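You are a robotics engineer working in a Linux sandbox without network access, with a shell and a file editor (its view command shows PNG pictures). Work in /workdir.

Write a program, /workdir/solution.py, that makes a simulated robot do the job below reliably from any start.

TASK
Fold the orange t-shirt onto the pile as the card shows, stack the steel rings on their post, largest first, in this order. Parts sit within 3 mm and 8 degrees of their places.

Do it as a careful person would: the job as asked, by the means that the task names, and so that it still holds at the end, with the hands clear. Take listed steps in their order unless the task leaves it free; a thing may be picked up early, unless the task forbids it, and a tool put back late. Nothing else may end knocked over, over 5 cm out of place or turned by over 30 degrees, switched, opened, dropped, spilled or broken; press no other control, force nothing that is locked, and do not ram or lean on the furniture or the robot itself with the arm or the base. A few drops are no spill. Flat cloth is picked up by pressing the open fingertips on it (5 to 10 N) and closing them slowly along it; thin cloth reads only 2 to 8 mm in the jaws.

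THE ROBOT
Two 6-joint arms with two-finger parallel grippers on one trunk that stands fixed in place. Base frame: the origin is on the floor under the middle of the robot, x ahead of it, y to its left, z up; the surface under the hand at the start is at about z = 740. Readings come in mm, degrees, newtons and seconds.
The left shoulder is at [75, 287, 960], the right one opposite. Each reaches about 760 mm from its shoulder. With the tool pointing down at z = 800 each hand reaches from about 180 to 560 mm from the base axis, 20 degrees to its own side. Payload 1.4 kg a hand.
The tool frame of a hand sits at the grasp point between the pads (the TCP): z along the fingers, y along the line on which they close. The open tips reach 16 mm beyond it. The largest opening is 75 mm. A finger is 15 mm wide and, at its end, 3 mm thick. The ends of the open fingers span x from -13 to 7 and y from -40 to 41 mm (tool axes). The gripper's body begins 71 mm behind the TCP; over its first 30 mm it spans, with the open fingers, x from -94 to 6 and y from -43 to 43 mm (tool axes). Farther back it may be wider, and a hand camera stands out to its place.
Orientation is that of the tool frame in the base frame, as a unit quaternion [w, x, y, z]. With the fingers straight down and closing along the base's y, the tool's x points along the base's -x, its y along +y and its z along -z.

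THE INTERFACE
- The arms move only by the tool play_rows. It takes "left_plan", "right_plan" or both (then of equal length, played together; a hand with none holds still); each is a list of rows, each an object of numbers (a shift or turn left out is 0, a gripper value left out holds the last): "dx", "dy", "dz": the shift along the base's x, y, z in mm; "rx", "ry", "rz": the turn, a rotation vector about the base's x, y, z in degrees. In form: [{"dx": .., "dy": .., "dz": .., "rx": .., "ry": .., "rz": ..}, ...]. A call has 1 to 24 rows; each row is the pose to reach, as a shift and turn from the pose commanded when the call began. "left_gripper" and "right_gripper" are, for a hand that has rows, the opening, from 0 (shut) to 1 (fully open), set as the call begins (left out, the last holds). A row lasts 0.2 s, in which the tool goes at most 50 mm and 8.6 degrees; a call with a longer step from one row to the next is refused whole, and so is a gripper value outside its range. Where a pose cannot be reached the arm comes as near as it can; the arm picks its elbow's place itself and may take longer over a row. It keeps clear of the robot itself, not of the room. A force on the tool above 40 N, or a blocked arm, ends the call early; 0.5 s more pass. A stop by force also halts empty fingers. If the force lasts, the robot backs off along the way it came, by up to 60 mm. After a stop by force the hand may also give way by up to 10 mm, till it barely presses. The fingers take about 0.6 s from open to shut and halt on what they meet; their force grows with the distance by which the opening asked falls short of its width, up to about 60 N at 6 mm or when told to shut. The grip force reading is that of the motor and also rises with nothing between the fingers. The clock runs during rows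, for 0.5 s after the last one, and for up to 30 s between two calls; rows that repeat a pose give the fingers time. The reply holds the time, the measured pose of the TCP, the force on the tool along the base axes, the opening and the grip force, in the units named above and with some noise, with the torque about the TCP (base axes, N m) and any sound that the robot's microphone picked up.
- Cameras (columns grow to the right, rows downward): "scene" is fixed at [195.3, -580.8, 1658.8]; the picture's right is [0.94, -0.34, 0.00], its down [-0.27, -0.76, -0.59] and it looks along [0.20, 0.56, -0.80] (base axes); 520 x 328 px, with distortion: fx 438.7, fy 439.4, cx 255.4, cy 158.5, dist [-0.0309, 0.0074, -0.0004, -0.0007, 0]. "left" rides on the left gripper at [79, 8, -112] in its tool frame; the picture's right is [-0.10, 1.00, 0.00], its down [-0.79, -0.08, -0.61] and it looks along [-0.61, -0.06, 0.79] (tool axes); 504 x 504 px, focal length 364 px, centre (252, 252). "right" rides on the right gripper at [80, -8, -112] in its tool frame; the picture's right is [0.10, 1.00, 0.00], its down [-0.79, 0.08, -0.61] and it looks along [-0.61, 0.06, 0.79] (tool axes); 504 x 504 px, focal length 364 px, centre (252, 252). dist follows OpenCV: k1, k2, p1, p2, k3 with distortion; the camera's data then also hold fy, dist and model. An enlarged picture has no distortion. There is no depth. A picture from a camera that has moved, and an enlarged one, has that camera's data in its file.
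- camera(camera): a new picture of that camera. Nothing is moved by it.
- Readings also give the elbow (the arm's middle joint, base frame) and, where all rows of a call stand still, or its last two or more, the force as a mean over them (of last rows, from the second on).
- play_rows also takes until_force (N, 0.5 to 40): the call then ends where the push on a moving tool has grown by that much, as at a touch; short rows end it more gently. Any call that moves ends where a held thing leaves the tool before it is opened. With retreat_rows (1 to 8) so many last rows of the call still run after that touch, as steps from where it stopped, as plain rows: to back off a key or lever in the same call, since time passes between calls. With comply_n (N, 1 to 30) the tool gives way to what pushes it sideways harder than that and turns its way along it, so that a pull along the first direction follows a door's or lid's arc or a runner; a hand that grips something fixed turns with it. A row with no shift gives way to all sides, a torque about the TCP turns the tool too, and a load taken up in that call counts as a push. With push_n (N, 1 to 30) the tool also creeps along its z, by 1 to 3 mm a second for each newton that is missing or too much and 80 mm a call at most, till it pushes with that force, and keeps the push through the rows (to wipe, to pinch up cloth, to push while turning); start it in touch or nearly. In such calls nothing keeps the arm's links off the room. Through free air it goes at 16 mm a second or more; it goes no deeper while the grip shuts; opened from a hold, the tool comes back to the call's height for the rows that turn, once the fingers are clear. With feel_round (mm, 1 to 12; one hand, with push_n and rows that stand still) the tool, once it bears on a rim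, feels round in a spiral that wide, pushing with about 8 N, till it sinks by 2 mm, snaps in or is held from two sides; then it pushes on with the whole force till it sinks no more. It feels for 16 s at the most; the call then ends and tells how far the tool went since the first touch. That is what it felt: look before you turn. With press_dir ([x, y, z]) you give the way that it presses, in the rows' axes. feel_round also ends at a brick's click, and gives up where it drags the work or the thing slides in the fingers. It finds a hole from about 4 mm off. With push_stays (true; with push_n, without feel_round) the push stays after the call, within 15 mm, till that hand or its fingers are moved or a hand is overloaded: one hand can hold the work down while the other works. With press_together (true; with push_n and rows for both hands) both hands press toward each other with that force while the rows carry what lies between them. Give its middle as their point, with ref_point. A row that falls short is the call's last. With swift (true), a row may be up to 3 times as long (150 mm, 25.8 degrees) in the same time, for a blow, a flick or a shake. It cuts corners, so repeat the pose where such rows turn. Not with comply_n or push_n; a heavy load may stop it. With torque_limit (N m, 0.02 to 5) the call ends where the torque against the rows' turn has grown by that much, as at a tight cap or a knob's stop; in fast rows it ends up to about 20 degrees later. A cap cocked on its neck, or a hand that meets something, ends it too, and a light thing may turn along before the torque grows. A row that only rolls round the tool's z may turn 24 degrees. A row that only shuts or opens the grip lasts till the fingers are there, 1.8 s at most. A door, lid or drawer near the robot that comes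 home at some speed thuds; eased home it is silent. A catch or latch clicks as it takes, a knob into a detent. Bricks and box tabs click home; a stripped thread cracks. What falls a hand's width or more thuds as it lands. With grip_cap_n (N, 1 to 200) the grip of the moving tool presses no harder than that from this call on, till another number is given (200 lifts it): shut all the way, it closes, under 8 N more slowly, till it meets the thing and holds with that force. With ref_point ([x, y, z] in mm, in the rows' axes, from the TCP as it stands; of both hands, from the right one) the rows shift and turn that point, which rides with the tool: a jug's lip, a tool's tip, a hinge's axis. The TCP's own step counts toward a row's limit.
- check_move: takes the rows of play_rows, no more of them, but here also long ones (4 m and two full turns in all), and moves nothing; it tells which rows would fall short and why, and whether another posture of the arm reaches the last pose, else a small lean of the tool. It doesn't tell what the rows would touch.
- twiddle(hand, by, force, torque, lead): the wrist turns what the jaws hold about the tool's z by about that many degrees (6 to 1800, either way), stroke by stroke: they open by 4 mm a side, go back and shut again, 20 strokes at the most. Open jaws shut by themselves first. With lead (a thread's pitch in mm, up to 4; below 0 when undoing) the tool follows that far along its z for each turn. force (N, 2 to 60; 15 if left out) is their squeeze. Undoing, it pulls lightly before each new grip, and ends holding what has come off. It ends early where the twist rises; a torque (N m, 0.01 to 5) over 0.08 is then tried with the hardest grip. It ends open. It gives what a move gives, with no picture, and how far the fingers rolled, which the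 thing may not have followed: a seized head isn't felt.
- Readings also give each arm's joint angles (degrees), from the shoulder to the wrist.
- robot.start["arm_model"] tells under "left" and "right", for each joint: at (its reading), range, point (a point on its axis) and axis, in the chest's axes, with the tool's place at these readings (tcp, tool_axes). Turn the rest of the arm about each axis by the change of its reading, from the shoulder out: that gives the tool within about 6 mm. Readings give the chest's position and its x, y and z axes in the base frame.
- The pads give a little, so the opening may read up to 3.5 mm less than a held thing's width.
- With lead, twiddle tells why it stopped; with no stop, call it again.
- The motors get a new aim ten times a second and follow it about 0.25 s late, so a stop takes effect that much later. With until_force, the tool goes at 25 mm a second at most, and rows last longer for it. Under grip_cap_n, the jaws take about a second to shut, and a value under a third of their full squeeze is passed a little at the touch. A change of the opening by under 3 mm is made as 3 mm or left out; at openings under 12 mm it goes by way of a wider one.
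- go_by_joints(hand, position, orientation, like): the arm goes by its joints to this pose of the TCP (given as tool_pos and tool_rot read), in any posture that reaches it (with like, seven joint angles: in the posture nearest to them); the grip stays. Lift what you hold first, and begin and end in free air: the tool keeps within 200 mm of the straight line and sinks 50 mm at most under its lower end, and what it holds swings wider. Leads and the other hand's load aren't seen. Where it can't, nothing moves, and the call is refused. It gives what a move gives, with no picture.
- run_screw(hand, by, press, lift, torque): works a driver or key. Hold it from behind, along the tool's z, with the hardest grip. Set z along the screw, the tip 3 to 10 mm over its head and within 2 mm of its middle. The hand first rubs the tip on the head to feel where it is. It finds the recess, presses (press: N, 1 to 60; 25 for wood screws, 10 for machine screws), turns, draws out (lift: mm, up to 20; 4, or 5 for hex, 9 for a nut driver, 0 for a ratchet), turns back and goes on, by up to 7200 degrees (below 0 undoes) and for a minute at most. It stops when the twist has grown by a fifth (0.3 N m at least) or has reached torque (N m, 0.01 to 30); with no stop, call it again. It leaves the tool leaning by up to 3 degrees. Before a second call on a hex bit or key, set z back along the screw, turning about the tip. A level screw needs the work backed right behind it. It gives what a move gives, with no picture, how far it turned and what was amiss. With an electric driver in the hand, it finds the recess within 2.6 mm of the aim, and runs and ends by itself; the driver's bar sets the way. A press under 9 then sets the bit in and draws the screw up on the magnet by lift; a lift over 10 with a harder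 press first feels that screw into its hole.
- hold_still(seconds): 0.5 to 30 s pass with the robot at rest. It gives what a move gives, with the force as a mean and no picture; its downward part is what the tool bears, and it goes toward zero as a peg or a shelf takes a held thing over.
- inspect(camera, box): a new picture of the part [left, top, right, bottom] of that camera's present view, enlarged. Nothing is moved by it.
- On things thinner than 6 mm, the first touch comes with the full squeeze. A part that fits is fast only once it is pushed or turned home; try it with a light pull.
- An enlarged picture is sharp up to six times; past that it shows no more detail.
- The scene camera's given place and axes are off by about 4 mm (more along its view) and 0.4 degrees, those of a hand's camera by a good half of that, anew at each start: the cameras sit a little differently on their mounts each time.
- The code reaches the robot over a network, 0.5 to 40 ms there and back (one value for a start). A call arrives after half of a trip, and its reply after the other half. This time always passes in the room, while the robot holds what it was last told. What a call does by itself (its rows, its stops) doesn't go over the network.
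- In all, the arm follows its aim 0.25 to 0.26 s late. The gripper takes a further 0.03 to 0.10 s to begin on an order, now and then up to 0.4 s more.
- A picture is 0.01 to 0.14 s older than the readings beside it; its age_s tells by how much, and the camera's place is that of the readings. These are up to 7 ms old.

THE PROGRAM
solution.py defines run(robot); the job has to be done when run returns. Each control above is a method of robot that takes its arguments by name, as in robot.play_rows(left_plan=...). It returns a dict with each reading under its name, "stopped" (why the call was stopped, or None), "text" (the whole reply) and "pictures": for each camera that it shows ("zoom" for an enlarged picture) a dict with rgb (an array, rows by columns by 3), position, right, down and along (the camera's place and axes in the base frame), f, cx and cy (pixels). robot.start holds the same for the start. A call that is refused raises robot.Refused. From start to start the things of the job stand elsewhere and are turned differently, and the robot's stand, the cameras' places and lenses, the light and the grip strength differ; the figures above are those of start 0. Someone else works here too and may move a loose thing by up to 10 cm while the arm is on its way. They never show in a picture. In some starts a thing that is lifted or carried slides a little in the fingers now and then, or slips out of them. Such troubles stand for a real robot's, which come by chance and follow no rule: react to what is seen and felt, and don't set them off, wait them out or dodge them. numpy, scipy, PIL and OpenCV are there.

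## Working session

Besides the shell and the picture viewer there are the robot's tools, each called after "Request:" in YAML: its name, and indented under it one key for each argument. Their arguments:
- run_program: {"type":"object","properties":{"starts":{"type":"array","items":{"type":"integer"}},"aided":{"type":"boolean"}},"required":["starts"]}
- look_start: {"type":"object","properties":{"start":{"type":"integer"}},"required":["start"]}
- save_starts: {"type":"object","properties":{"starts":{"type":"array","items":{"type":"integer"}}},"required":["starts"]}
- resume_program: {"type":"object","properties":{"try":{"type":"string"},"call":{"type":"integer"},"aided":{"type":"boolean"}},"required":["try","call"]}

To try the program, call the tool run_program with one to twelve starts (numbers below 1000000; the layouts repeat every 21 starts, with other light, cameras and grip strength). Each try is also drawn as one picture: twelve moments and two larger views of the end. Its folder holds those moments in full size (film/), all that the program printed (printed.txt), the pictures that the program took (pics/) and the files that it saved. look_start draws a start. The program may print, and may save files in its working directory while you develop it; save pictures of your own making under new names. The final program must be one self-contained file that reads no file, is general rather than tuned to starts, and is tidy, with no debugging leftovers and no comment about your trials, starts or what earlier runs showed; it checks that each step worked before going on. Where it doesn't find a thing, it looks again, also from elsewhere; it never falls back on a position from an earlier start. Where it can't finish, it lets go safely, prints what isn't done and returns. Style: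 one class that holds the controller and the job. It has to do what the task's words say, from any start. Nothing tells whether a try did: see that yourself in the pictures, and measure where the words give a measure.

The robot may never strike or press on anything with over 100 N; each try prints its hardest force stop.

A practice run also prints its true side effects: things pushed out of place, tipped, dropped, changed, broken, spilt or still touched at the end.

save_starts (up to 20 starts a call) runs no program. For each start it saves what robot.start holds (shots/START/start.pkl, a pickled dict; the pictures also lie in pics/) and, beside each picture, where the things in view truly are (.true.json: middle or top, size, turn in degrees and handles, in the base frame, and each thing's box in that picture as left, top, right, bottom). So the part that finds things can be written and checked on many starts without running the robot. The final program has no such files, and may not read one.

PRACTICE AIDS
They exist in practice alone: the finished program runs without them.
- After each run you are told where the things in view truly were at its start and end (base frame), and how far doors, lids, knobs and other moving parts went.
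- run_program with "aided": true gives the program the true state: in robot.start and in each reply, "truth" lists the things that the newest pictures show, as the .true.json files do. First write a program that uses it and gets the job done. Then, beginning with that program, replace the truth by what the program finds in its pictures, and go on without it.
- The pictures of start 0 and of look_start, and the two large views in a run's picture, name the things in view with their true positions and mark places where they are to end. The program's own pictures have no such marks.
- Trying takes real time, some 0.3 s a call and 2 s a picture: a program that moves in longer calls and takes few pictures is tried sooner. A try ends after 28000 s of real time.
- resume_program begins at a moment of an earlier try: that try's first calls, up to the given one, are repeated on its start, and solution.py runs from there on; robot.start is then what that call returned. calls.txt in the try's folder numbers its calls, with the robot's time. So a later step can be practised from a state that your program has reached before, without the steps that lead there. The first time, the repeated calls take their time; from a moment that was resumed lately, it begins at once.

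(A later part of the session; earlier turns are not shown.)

```bash
cd /workdir; cp -r src src_036; wc -l src/*.py dev/*.py; cat src/00_head.py src/10_motion.py
```

```text
   100 src/00_head.py
   270 src/10_motion.py
   104 src/20_sight.py
   116 src/30_cloth_sight.py
   366 src/35_fold.py
   341 src/40_rings.py
    38 dev/base.py
   103 dev/c.py
    12 dev/c1.py
    11 dev/c2.py
    14 dev/c3.py
    22 dev/e1.py
    29 dev/e2.py
    27 dev/e3.py
    52 dev/e4.py
   122 dev/e5.py
    24 dev/e6.py
     8 dev/e7.py
    14 dev/e8.py
    25 dev/e9.py
    22 dev/f1.py
    19 dev/k1.py
    13 dev/k2.py
    96 dev/lib.py
    77 dev/mot.py
    24 dev/p1.py
    21 dev/p2.py
    27 dev/p3.py
    47 dev/r1.py
    32 dev/r2.py
    17 dev/s1.py
    39 dev/vis.py
    49 dev/x.py
    77 dev/y.py
  2358 total
"""Folds the t-shirt onto the pile, then stacks the rings on their post."""
import cv2
import numpy as np
from scipy.optimize import least_squares
from scipy.spatial.transform import Rotation

HANDS = ('left', 'right')
SIDE = {'left': 1, 'right': -1}
JOINTS = [0, 1, 3, 4, 5, 6]
ROW = ('dx', 'dy', 'dz', 'rx', 'ry', 'rz')
TABLE = 740.0
OPEN = 75.0
TIP = np.array([-3.0, 0.0, 16.0])
TCP = FREE = np.zeros(3)
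UP = np.array([0.0, 0.0, 1.0])
STIFFNESS = np.array([1400, 1400, 1400, 170, 170, 170])
SLIDING = 0.4
EVEN = (1.0, 1.0, 2.0)
LEVEL = (2.5, 0.6, 2.0)

HALF_SHIRT = np.array([[0, 0], [0, 166.5], [265, 166.5], [249, 205], [343, 257], [411, 144],
                       [438, 68], [450, 54], [440, 36], [435, 18], [434, 0]])
SHIRT = np.vstack([HALF_SHIRT, (HALF_SHIRT * [1, -1])[-2:0:-1]])
LENGTH, CUFF, SLANT = 450.0, np.array([296.0, 231.0]), 29.0
STRIP = np.array([440.0, 180.0])
BOX = np.array([[-0.5, -0.5], [-0.5, 0.5], [0.5, 0.5], [0.5, -0.5]])
PILE, PILE_TOP, PRINT_BACK = np.array([220.0, 180.0]), TABLE + 42, 12.0

RINGS = (58.0, 49.0, 40.0, 31.0)
HOLE, THICK = 12.0, 12.0
PLATE, PLATE_TOP, POST = 63.6, TABLE + 8, 63.5
TALL, CARRY = TABLE + 80, TABLE + 120
LEANS = (0, 14, 22, 30, 38, 46, 52)
CLOSE_UP = (85, 0, 420, 335)


def vec(*values):
    return np.array(values, float)


def unit(v):
    return np.asarray(v, float) / np.linalg.norm(v)


def turn(degrees):
    """Rotation matrix of a rotation vector given in degrees."""
    return cv2.Rodrigues(np.radians(np.asarray(degrees, float)))[0]


def turn_of(matrix):
    return np.degrees(Rotation.from_matrix(matrix).as_rotvec())


def attitude(yaw, tilt=0.0, pitch=0.0):
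    """Tool pointing down, pitched about its closing line, tilted along it, then yawed."""
    return turn([0, 0, yaw]) @ turn([tilt, 0, 0]) @ turn([0, -pitch, 0]) @ np.diag([-1.0, 1, -1])


def heading(v):
    return np.degrees(np.arctan2(v[1], v[0]))


def flat(v):
    return vec(v[0], v[1], 0)


def apart(a, b):
    """Distance as seen from above."""
    return np.linalg.norm(a[..., :2] - b[..., :2], axis=-1)


class Unfinished(Exception):
    pass


class Job:
    def __init__(self, robot):
        self.robot = robot
        self.state = dict(robot.start)
        chest = vec(*robot.start['chest position'])
        self.arms = {}
        for hand in HANDS:
            m = robot.start['arm_model'][hand]
            self.arms[hand] = dict(
                at=np.array(m['at'])[JOINTS], range=np.array(m['range'], float)[JOINTS],
                points=np.array(m['point'])[JOINTS] + chest,
                axes=np.array([unit(m['axis'][i]) for i in JOINTS]), tcp=m['tcp'] + chest,
                rot=Rotation.from_matrix(np.array(m['tool_axes']).T).as_matrix())
        self.sent = {hand: self.joints(hand) for hand in HANDS}
        self.goal = {hand: self.joints(hand) for hand in HANDS}
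        self.lag = {hand: vec(0.38, 1.1, 0.55, 1.0, 0.85, 0.85) for hand in HANDS}
        self.load = {hand: FREE for hand in HANDS}
        self.drag = {hand: 0.0 for hand in HANDS}
        self.loose, self.missed, self.adrift = [], [], set()
        self.bend = 35
        self.cast = {}
        for camera, picture in robot.start['pictures'].items():
            red, _, blue = cv2.split(np.asarray(picture['rgb'], np.float32))
            self.cast[camera] = np.median(((red - blue) / (red + 10))[blue >= np.percentile(blue, 80)])
        self.skew = self.shirt = self.pile = self.perch = self.plate = self.post = None

    # ------------------------------------------------------------------- arms

    def call(self, name, **arguments):
        reply = getattr(self.robot, name)(**arguments)
        self.state.update(reply)
        return reply

    def joints(self, hand):
        """The joint readings, made to agree with the steadier reading of the tool's place."""
        q = np.array(self.state[hand + '_joint angles'], float)[JOINTS]
        tcp, _, points, axes = self.chain(hand, q)
        jac = np.radians(np.cross(axes, tcp - points).T)
        return q + np.linalg.solve(jac.T @ jac + np.eye(6), jac.T @ (self.state[hand + '_tool_pos'] - tcp))

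    def opening(self, hand):
        return self.state[hand + '_opening']

    def chain(self, hand, q):
        """TCP, tool axes, and a point on and the direction of every joint axis."""
        arm = self.arms[hand]
        rot, shift, points, axes = np.eye(3), np.zeros(3), [], []
        for point, axis, angle in zip(arm['points'], arm['axes'], q - arm['at']):
            points.append(rot @ point + shift)
            axes.append(rot @ axis)
            step = turn(axis * angle)
            shift = shift + rot @ (point - step @ point)
            rot = rot @ step
        return rot @ arm['tcp'] + shift, rot @ arm['rot'], np.array(points), np.array(axes)

    def pose(self, hand, q=None, point=TIP):
        tcp, rot = self.chain(hand, self.joints(hand) if q is None else q)[:2]
        return tcp + rot @ point, rot

    def aim(self, hand, point=TIP):
        return self.pose(hand, self.goal[hand], point)

    def bearing(self, hand, place):
        return heading(place - self.arms[hand]['points'][0])

    def solve(self, hand, place, rot, q, point=TIP, give=EVEN):
        """Joints that put a point of the tool at a place, as nearly in the attitude as they can.

        give weighs a miss about the tool's x, y and z."""
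        low, high = (self.arms[hand]['range'] + [3, -3]).T
        low[2], low[4], high[4] = self.bend, 18, 162
        q = np.clip(q, low, high)
        weight = 12 * np.array(give)[:, None] * rot.T
        for _ in range(60):
            tcp, now, points, axes = self.chain(hand, q)
            at = tcp + now @ point
            miss = np.r_[place - at, weight @ cv2.Rodrigues(rot @ now.T)[0].ravel()]
            jac = np.vstack([np.cross(axes, at - points).T, weight @ axes.T])
            free = np.ones(6, bool)
            for _ in range(3):
                j = jac * free
                step = np.degrees(np.linalg.solve(j.T @ j + 4 * np.eye(6), j.T @ miss))
                stuck = ((q <= low) & (step < 0)) | ((q >= high) & (step > 0))
                if not stuck.any():
                    break
                free &= ~stuck
            size = np.abs(step).max()
            q = np.clip(q + step * min(1, 12 / max(size, 1e-9)), low, high)
            if size < 0.01:
                break
        return q

    def reach(self, hand, place, rot, point=TIP, give=EVEN):
        """Joints for a pose, sought from the arm's plain posture."""
        bearing = self.bearing(hand, place)
        roll = (heading(rot[:, 1]) - 90 - bearing + 180) % 360 - 180
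        seed = vec(-SIDE[hand] * bearing, 30, 85, 60, 90, SIDE[hand] * np.clip(roll, -110, 110))
        return self.solve(hand, place, rot, seed, point, give)

    def can_reach(self, hand, place, rot, bend=36):
        """Whether the hand gets to a pose with its elbow still bent by this much."""
        q = self.reach(hand, place, rot)
        at, now = self.pose(hand, q)
        return q[2] > bend and max(np.linalg.norm(at - place), np.linalg.norm(turn_of(now @ rot.T))) < 1

    @staticmethod
    def friction(q):
        """How far each joint's command must lead for it to move down, and up."""
        lift = max(q[1], -10)
        return (-vec(0.35, 0.65 + 0.024 * lift, 1.0, 1.05, 0.85, 0.9),
                vec(0.35, 0.9 + 0.008 * lift, 0.75, 1.05, 0.85, 0.9))

    def sag(self, hand, q, force):
        """How far each soft joint's command must lead for the fingertips to push with a force."""
        tcp, rot, points, axes = self.chain(hand, q)
        return np.cross(axes, tcp + rot @ TIP - points) @ force / STIFFNESS

    def shift(self, hand, start, end):
        """The row that takes the tool from one set of joints to another."""
        (a, ra), (b, rb) = self.chain(hand, start)[:2], self.chain(hand, end)[:2]
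        return np.r_[b - a, turn_of(rb @ ra.T)]

    def split(self, start, end):
        """Joint commands from one to another, for each hand, in steps that a row can take."""
        moves = [self.shift(hand, start[hand], end[hand]) for hand in end]
        if all(np.linalg.norm(m[:3]) < 49 and np.linalg.norm(m[3:]) < 8.4 for m in moves):
            return [end]
        middle = {hand: (start[hand] + end[hand]) / 2 for hand in end}
        return self.split(start, middle) + self.split(middle, end)

    def send(self, rows, width=None):
        """Plays joint commands, a list for each hand. False if the call was stopped."""
        steps = [self.sent]
        for step in zip(*rows.values()):
            steps += self.split(steps[-1], dict(zip(rows, step)))
        grips = {} if width is None else {
            hand + '_gripper': float(np.clip(width / OPEN, 0, 1)) for hand in rows}
        for first in range(1, len(steps), 24):
            part = steps[first:first + 24]
            plans = {hand + '_plan': [dict(zip(ROW, map(float, self.shift(hand, self.sent[hand], step[hand]))))
                                      for step in part] for hand in rows}
            reply = self.call('play_rows', **plans, **grips)
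            self.sent = dict(self.sent, **part[-1])
            if reply['stopped'] or 'hand out of reach' in reply['text']:
                for hand in rows:
                    q = self.goal[hand] = self.joints(hand)
                    self.load[hand] = FREE
                    self.adrift.add(hand)
                    self.sent[hand] = q if reply['stopped'] else q + np.clip(self.sent[hand] - q, *self.friction(q))
                return False
        return True

    def drive(self, goals, width=None, hold=0, force=FREE):
        """Moves through joint goals, leading each joint by its friction and by its share of a force.

        After a stop the robot's own aim is not known; it is told from where the hand next comes to rest."""
        rows = {}
        for hand, way in goals.items():
            q = self.joints(hand)
            lead, rows[hand] = self.sent[hand] - q - self.sag(hand, q, self.load[hand]), []
            low, high = (self.arms[hand]['range'] + [0.3, -0.3]).T
            push = force - self.drag[hand] * (force[2] < 0) * UP
            for goal in way:
                lead = np.clip(lead + 8 * (goal - q), *self.friction(goal))
                rows[hand].append(np.clip(goal + lead + self.sag(hand, goal, push), low, high))
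                q = goal
            rows[hand] += rows[hand][-1:] * hold
            self.goal[hand], self.load[hand] = way[-1], push
        done = self.send(rows, width)
        for hand in self.adrift & set(goals) if done and hold and not force.any() else ():
            self.adrift.remove(hand)
            if np.linalg.norm(self.miss(hand)) > 4:
                self.sent[hand] = self.sent[hand] - self.goal[hand] + self.joints(hand)
        return done

    def follow(self, paths, width=None, hold=0, point=TIP, give=EVEN, force=FREE):
        """Takes a point of each tool through its list of poses, one to a row."""
        goals = {}
        for hand, poses in paths.items():
            q, goals[hand] = self.goal[hand], []
            for place, rot in poses:
                q = self.solve(hand, place, rot, q, point, give)
                goals[hand].append(q)
        return self.drive(goals, width, hold, force)

    def move(self, targets, width=None, pace=40, point=TIP, **options):
        """Straight to a pose for each hand; an attitude of None keeps the present one."""
        ends = {}
        for hand, (place, rot) in targets.items():
            start, now = self.aim(hand, point)
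            ends[hand] = start, now, place - start, turn_of((now if rot is None else rot) @ now.T)
        n = int(np.ceil(max(max(np.linalg.norm(way) / pace, np.linalg.norm(swing) / 7.5, 1)
                            for _, _, way, swing in ends.values())))
        paths = {hand: [(start + way * k / n, turn(swing * k / n) @ now) for k in range(1, n + 1)]
                 for hand, (start, now, way, swing) in ends.items()}
        return self.follow(paths, width, point=point, **options)

    def move_by(self, hands, way, width=None, **options):
        return self.move({hand: (self.aim(hand)[0] + way, None) for hand in hands}, width, **options)

    def travel(self, targets, width=None, hold=0, point=TIP, give=EVEN):
        """Goes through free air by the joints, never sinking below the lower end of the way."""
        ends = {hand: (self.goal[hand], self.reach(hand, place, rot, point, give))
                for hand, (place, rot) in targets.items()}
        n = int(np.ceil(max(max(np.linalg.norm(self.shift(hand, a, b)[:3]) / 40,
                                np.abs(b - a).max() / 7, 1) for hand, (a, b) in ends.items())))
        goals = {hand: [] for hand in ends}
        for hand, (start, end) in ends.items():
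            low, high = self.pose(hand, start)[0][2], self.pose(hand, end)[0][2]
            for k in range(1, n):
                q = start + (end - start) * k / n
                at, now = self.pose(hand, q)
                at[2] = low + (high - low) * k / n
                goals[hand].append(self.solve(hand, at, now, q))
            goals[hand].append(end)
        self.drive(goals, width, hold)
        astray = [hand for hand, (_, end) in ends.items()
                  if np.linalg.norm(self.shift(hand, self.joints(hand), end)[:3]) > 12]
        for hand in astray:
            self.sent[hand] = self.sent[hand] - self.goal[hand] + self.joints(hand)
        return not astray or self.drive({hand: [ends[hand][1]] for hand in astray}, width, hold)

    def alight(self, hands):
        """Backs off and comes down to the goal again.

        Each joint then arrives from the same side every time, and stops short by a known lag."""
        rows, sides = {}, {}
        for hand in hands:
            goal, (place, rot) = self.goal[hand], self.aim(hand)
            up = self.solve(hand, place + 28 * UP, rot, goal) - goal
            sides[hand] = np.where(up < -0.01, -1, 1)
            back = sides[hand] * np.maximum(np.abs(up), (2, 6.3, 5, 5, 4.2, 4.2))
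            rows[hand] = [goal - sides[hand] * self.lag[hand] + back * k / 3 for k in (3, 3, 2, 1, 0, 0)]
        done = self.send(rows)
        for hand in hands:
            seen = sides[hand] * (self.joints(hand) - self.sent[hand])
            self.lag[hand] += 0.7 * np.clip(seen - self.lag[hand], -0.8, 0.8) * done
        return done

    def miss(self, hand):
        """How far the fingertips are from their goal."""
        return self.pose(hand)[0] - self.aim(hand)[0]

    def settle(self, hands, within=2.0, tries=2):
        """Corrects, in free air, what the soft joints have left of the last move."""
        for _ in range(tries):
            off = [hand for hand in hands if np.linalg.norm(self.miss(hand)) > within]
            if not off or not self.alight(off):
                break

    def nudge(self, hand, way, pace=5):
        """Goes on from where the tool has got to, with the joints' lag left as it is."""
        q, (place, rot) = self.joints(hand), self.pose(hand)
        n = int(np.ceil(np.linalg.norm(way) / pace + 1e-6))
        goals = [self.solve(hand, place + way * min(k / n, 1), rot, q) for k in range(1, n + 2)]
        self.goal[hand] = goals[-1]
        return self.send({hand: [self.sent[hand] + goal - q for goal in goals]})

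    def grip(self, hands, width, rows=1):
        return self.send({hand: [self.sent[hand]] * rows for hand in hands}, width)

    def rise(self, hand, height=CARRY):
        """Goes straight up to a height, if it is lower."""
        if self.aim(hand)[0][2] < height - 5:
            self.move({hand: (flat(self.aim(hand)[0]) + height * UP, None)}, pace=25)

    def park(self, hand):
        place = vec(270, 330 * SIDE[hand], 960)
        if np.linalg.norm(self.aim(hand)[0] - place) > 20:
            self.travel({hand: (place, attitude(0))})

    def at_level(self, hand, place):
        """A place, raised or lowered to where the fingertips are."""
        return flat(place) + self.pose(hand)[0][2] * UP

    def touch_down(self, targets, force, give=EVEN):
        """Lowers the fingertips onto a surface about here, till they bear on it with about this force."""
        self.follow({hand: [(place + height * UP, rot) for height in (20, 12, 6)]
                     for hand, (place, rot) in targets.items()}, give=give)
        targets = dict(targets)
        for _ in range(8):
            done = self.follow({hand: [(self.at_level(hand, place) - depth * UP, rot) for depth in (1, 3)]
                                for hand, (place, rot) in targets.items()}, hold=1, give=give, force=-force * UP)
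            if not done:
                break
            for hand, (place, _) in list(targets.items()):
                felt, yields = self.state[hand + '_force'][2], (apart(place, self.arms[hand]['points'][0]) / 283) ** 2
                halted = 3 - self.miss(hand)[2] < 0.45 * (3 + force * yields)
                if halted and felt < force / 2 and self.drag[hand] < 6:
                    self.drag[hand] += 2
                elif halted or felt > force + 7:
                    del targets[hand]
            if not targets:
                break
        return done
```

```bash
cd /workdir; cat src/20_sight.py src/30_cloth_sight.py
```

```text
    # --------------------------------------------------------------- pictures

    def look(self, camera, box=None):
        """A picture with its camera's place; the box, if given, is enlarged."""
        if box is None:
            picture = self.call('camera', camera=camera)['pictures'][camera]
        else:
            box = [int(side) for side in box]
            picture = self.call('inspect', camera=camera, box=box)['pictures']['zoom']
        pivot = self.state.get(camera + '_tool_pos', picture['position'])
        return dict(rgb=np.asarray(picture['rgb'], np.float32), eye=vec(*picture['position']),
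                    axes=np.column_stack([picture[k] for k in ('right', 'down', 'along')]),
                    f=picture['f'], centre=vec(picture['cx'], picture['cy']) - 0.5,
                    pivot=vec(*pivot), on_hand=camera in HANDS, cast=self.cast[camera])

    @staticmethod
    def corrected(view, swing, shift=0):
        """The view of a camera that is truly turned about its pivot, and shifted, by this much."""
        rot = turn(swing)
        return dict(view, axes=rot @ view['axes'],
                    eye=view['pivot'] + shift + rot @ (view['eye'] - view['pivot']))

    @staticmethod
    def project(view, points):
        d = (points - view['eye']) @ view['axes']
        return view['f'] * d[..., :2] / np.maximum(d[..., 2:], 1) + view['centre']

    @staticmethod
    def ground(view, pixels, height):
        """Where the rays through pixels meet a level."""
        flat = (pixels - view['centre']) / view['f']
        rays = np.concatenate([flat, np.ones_like(flat[..., :1])], -1) @ view['axes'].T
        return view['eye'] + rays * (height - view['eye'][2]) / np.minimum(rays[..., 2:], -1e-3)

    @staticmethod
    def sample(image, pixels):
        grid = pixels.astype(np.float32)
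        return cv2.remap(image, grid[..., 0], grid[..., 1], cv2.INTER_LINEAR,
                         borderMode=cv2.BORDER_REPLICATE)

    def traced(self, view, points, tangents):
        """Pixels of an outline, and its normals there."""
        pixels = self.project(view, points)
        along = self.project(view, points + 0.01 * tangents) - pixels
        along /= np.linalg.norm(along, axis=-1, keepdims=True) + 1e-12
        return pixels, along[..., ::-1] * [-1, 1]

    @staticmethod
    def tones(view):
        return np.log(cv2.GaussianBlur(view['rgb'], (0, 0), 0.8) + 25)

    def grain(self, view):
        """The direction of the edge at each pixel, as a doubled angle that fades where there is none."""
        gy, gx = np.gradient(self.tones(view), axis=(0, 1))
        xx, xy, yy = (cv2.GaussianBlur((a * b).sum(2), (0, 0), 0.9)
                      for a, b in ((gx, gx), (gx, gy), (gy, gy)))
        return np.dstack([xx - yy, 2 * xy]) / (xx + yy + 6e-4)[..., None]

    def evidence(self, view, grain, points, tangents):
        """For each of many outlines, how well it lies on edges: from 0 to 1."""
        pixels, normal = self.traced(view, points, tangents)
        seen = self.sample(grain, pixels)
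        fit = seen[..., 0] * (normal[..., 0] ** 2 - normal[..., 1] ** 2)
        fit += seen[..., 1] * 2 * normal[..., 0] * normal[..., 1]
        return (fit * ((pixels >= 0) & (pixels < grain.shape[1::-1])).all(-1)).mean(-1)

    def snap(self, image, outline, start, spread, reaches, least, falling=False):
        """Fits the parameters of an outline to the nearest edges across it.

        Gives them with the share of the outline that ends up on an edge."""
        x = start
        for reach in reaches:
            pixels, normal = outline(x)
            steps = np.arange(-reach - 0.75, reach + 0.8, 0.5)
            cuts = self.sample(image, pixels[:, None] + normal[:, None] * steps[:, None])
            rise = cuts[:, 2:] - cuts[:, :-2]
            power = -rise if falling else np.linalg.norm(rise, axis=-1)
            steps, index = steps[1:-1], np.arange(len(pixels))
            best = np.clip((power / (1 + (steps / reach) ** 2)).argmax(1), 1, len(steps) - 2)
            a, b, c = (power[index, best + k] for k in (-1, 0, 1))
            across = steps[best] + np.clip(0.25 * (a - c) / np.minimum(a - 2 * b + c, -1e-9), -1, 1)
            found = pixels + normal * across[:, None]
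            good = (b > least) & ((found > 2) & (found < vec(*image.shape[1::-1]) - 3)).all(1)

            def misses(x):
                off = ((outline(x)[0] - found) * normal).sum(1)[good] / (0.3 + 0.1 * reach)
                return np.r_[np.sign(off) * np.sqrt(np.log1p(off ** 2)), (x - start) / spread]

            x = least_squares(misses, x, x_scale=spread, max_nfev=15).x
        return x, (np.abs(misses(x)[:-len(x)]) < 1.3).sum() / len(pixels)

    @staticmethod
    def in_sight(view, pixels):
        """Which pixels lie in the picture and clear of the camera's own shut fingers."""
        across, down = np.moveaxis((pixels - view['centre']) / view['f'], -1, 0)
        clear = (np.abs(across) > 0.72 * (down + 0.21)) & (down < 0.38) | (not view['on_hand'])
        return clear & ((pixels >= 2) & (pixels < vec(*view['rgb'].shape[1::-1]) - 3)).all(-1)

    def from_above(self, view, image, height, xs, ys):
        """An image of the view laid on a level, the places of its pixels, and which of them are seen."""
        places = np.dstack(np.meshgrid(np.arange(*xs), np.arange(*ys), [height], indexing='ij'))
        pixels = self.project(view, places)
        return self.sample(image, pixels), places, self.in_sight(view, pixels)

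    # ----------------------------------------------------------- seeing cloth

    @staticmethod
    def cloth(view):
        """1 where the picture shows orange cloth, print and all, else 0."""
        red, green, blue = cv2.split(cv2.GaussianBlur(view['rgb'], (0, 0), 0.8))
        least = np.clip(0.34 + 0.6 * view['cast'], 0.46, 0.62)
        warm = ((red - blue > least * (red + 10)) & (green > 0.36 * red) & (red > 50)).astype(np.uint8)
        warm = cv2.morphologyEx(warm, cv2.MORPH_OPEN, np.ones((3, 3)))
        outlines = cv2.findContours(warm, cv2.RETR_EXTERNAL, cv2.CHAIN_APPROX_NONE)[0]
        return cv2.drawContours(warm, outlines, -1, 1, cv2.FILLED).astype(np.float32)

    def rim(self, view):
        """The pixels at which the cloth borders on the bare table."""
        cloth = self.cloth(view)
        bare = ((view['rgb'].min(2) > 60) & (cloth == 0)).astype(np.uint8)
        bare = cv2.dilate(cv2.erode(bare, np.ones((3, 3))), np.ones((9, 9)))
        pixels = np.argwhere((cv2.dilate(cloth, np.ones((3, 3))) > cv2.erode(cloth, np.ones((3, 3))))
                             & (bare > 0))[:, ::-1]
        return pixels[self.in_sight(view, pixels)]

    @staticmethod
    def frame(pose):
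        """Origin on the table, and axes, of a thing at x, y and yaw."""
        return vec(pose[0], pose[1], TABLE), turn([0, 0, pose[2]])

    def local(self, pose, points):
        origin, axes = self.frame(pose)
        return ((points - origin) @ axes)[..., :2]

    @staticmethod
    def outside(points, outline):
        """How far points lie outside an outline; below zero within it."""
        sides = np.roll(outline, -1, 0) - outline
        ways = points[:, None] - outline
        ways -= np.clip((ways * sides).sum(-1) / (sides ** 2).sum(-1), 0, 1)[..., None] * sides
        nearest = np.linalg.norm(ways, axis=-1).argmin(1)
        way, side = ways[np.arange(len(points)), nearest], sides[nearest]
        return np.linalg.norm(way, axis=1) * np.sign(side[:, 0] * way[:, 1] - side[:, 1] * way[:, 0])

    def locate(self, view, outline, height):
        """The rough pose at which an outline covers cloth best, and how well it does: up to 1."""
        cloth, places, seen = self.from_above(view, self.cloth(view), height, (0, 900, 4), (-600, 800, 4))
        signs, middle, best = np.float32((2 * cloth - 1) * seen), outline.mean(0), (None, -1)
        for yaw in range(-28, 29, 4):
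            rot = turn([0, 0, yaw])[:2, :2]
            corners = np.int32((outline - middle) @ rot.T / 4 + 90.5)[:, ::-1]
            stamp = cv2.fillPoly(np.zeros((181, 181), np.float32), [corners], 1)
            scores = cv2.filter2D(signs, -1, 2 * stamp - cv2.dilate(stamp, np.ones((15, 15))),
                                  borderType=cv2.BORDER_CONSTANT)
            scores /= cv2.dilate(stamp, np.ones((15, 15))).sum()
            if scores.max() > best[1]:
                place = places.reshape(-1, 3)[scores.argmax(), :2] - rot @ middle
                best = vec(*place, yaw), scores.max()
        return best

    def fit_outline(self, views, outline, height, poses, trust=1.0, known=None):
        """One pose of an outline that suits all views, each of which has shown it at a rough pose.

        Also gives how the first view's camera is truly turned and shifted."""
        rims = []
        for view, pose in zip(views, poses):
            pixels = self.rim(view)
            near = np.abs(self.outside(self.local(pose, self.ground(view, pixels, height)), outline)) < 30
            rims.append(pixels[near][::1 + near.sum() // 200])
        doubts = np.concatenate([np.repeat([3.0 if view['on_hand'] else 0.4, 4.0], 3) for view in views])

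        def misses(x, scale):
            off = np.concatenate([
                self.outside(self.local(x, self.ground(self.corrected(view, *skew), pixels, height)), outline)
                for view, pixels, skew in zip(views, rims, x[3:].reshape(-1, 2, 3))])
            return np.r_[np.sign(off) * np.sqrt(np.log1p((off / scale) ** 2)), trust * x[3:] / doubts,
                         [] if known is None else (x[:3] - known) * (3, 3, 15)]

        x = np.r_[poses[0], 0 * doubts]
        for scale in (15, 5, 2):
            x = least_squares(misses, x, args=[scale], max_nfev=20).x
        return x[:3], x[3:9].reshape(2, 3)

    def fit_box(self, points, yaw, size):
        """Pose and size of the rectangle, about this large and turned by about this yaw, that a rim follows."""
        centre, _, angle = cv2.minAreaRect(np.float32(points[:, :2]))
        pose = vec(*centre, (angle - yaw + 45) % 90 - 45 + yaw)
        x = least_squares(lambda x: np.r_[self.outside(self.local(x, points), BOX * x[3:]), x[3:] - size],
                          np.r_[pose, np.ptp(self.local(pose, points), axis=0)], loss='soft_l1', f_scale=3).x
        return x[:3], x[3:]

    def fit_part(self, view, outline, pose, spot):
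        """Where a spot on a flat outline, expected at a pose, lies in a view from close by; or None."""
        points = self.local(pose, self.ground(view, self.rim(view), TABLE + 3))
        points = points[apart(points, spot) < 110][::4]
        if len(points) < 60:
            return None
        shift = min(np.mgrid[-64:65:8, -64:65:8].reshape(2, -1).T,
                    key=lambda shift: np.abs(self.outside(points[::3] - shift, outline)).clip(0, 10).mean())
        fit = least_squares(
            lambda x: np.r_[self.outside(spot + (points - x[:2] - spot) @ turn([0, 0, x[2]])[:2, :2], outline), x[2]],
            vec(*shift, 0), loss='soft_l1', f_scale=3)
        origin, axes = self.frame(pose)
        return origin + axes[:, :2] @ (spot + fit.x[:2]) if (np.abs(fit.fun) < 7).mean() > 0.7 else None

    def print_in(self, view, height):
        """Pose of the folded shirt whose round print, half of it yellow, is wholly in view; or None."""
        (red, green, blue), cloth = cv2.split(cv2.GaussianBlur(view['rgb'], (0, 0), 0.8)), self.cloth(view) > 0
        if not cloth.any():
            return None
        yellow = (green / (red + 1) > 0.45 + np.median((green / (red + 1))[cloth]) / 2) & (blue < 0.7 * green)
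        yellow, places, seen = self.from_above(view, np.float32(yellow & cloth), height, (140, 540), (-480, 100))
        yellow = cv2.morphologyEx(np.float32(yellow * seen > 0.5), cv2.MORPH_OPEN, np.ones((3, 3)))
        middle = places.reshape(-1, 3)[cv2.blur(yellow, (61, 61)).argmax()]
        points = places[(yellow > 0) & (apart(places, middle) < 60), :2]
        if not 1300 < len(points) < 3600:
            return None
        diagonal = np.linalg.eigh(np.cov(points.T))[1][:, 1]
        return vec(*points.mean(0), (heading(diagonal) + 45) % 180 - 90)
```

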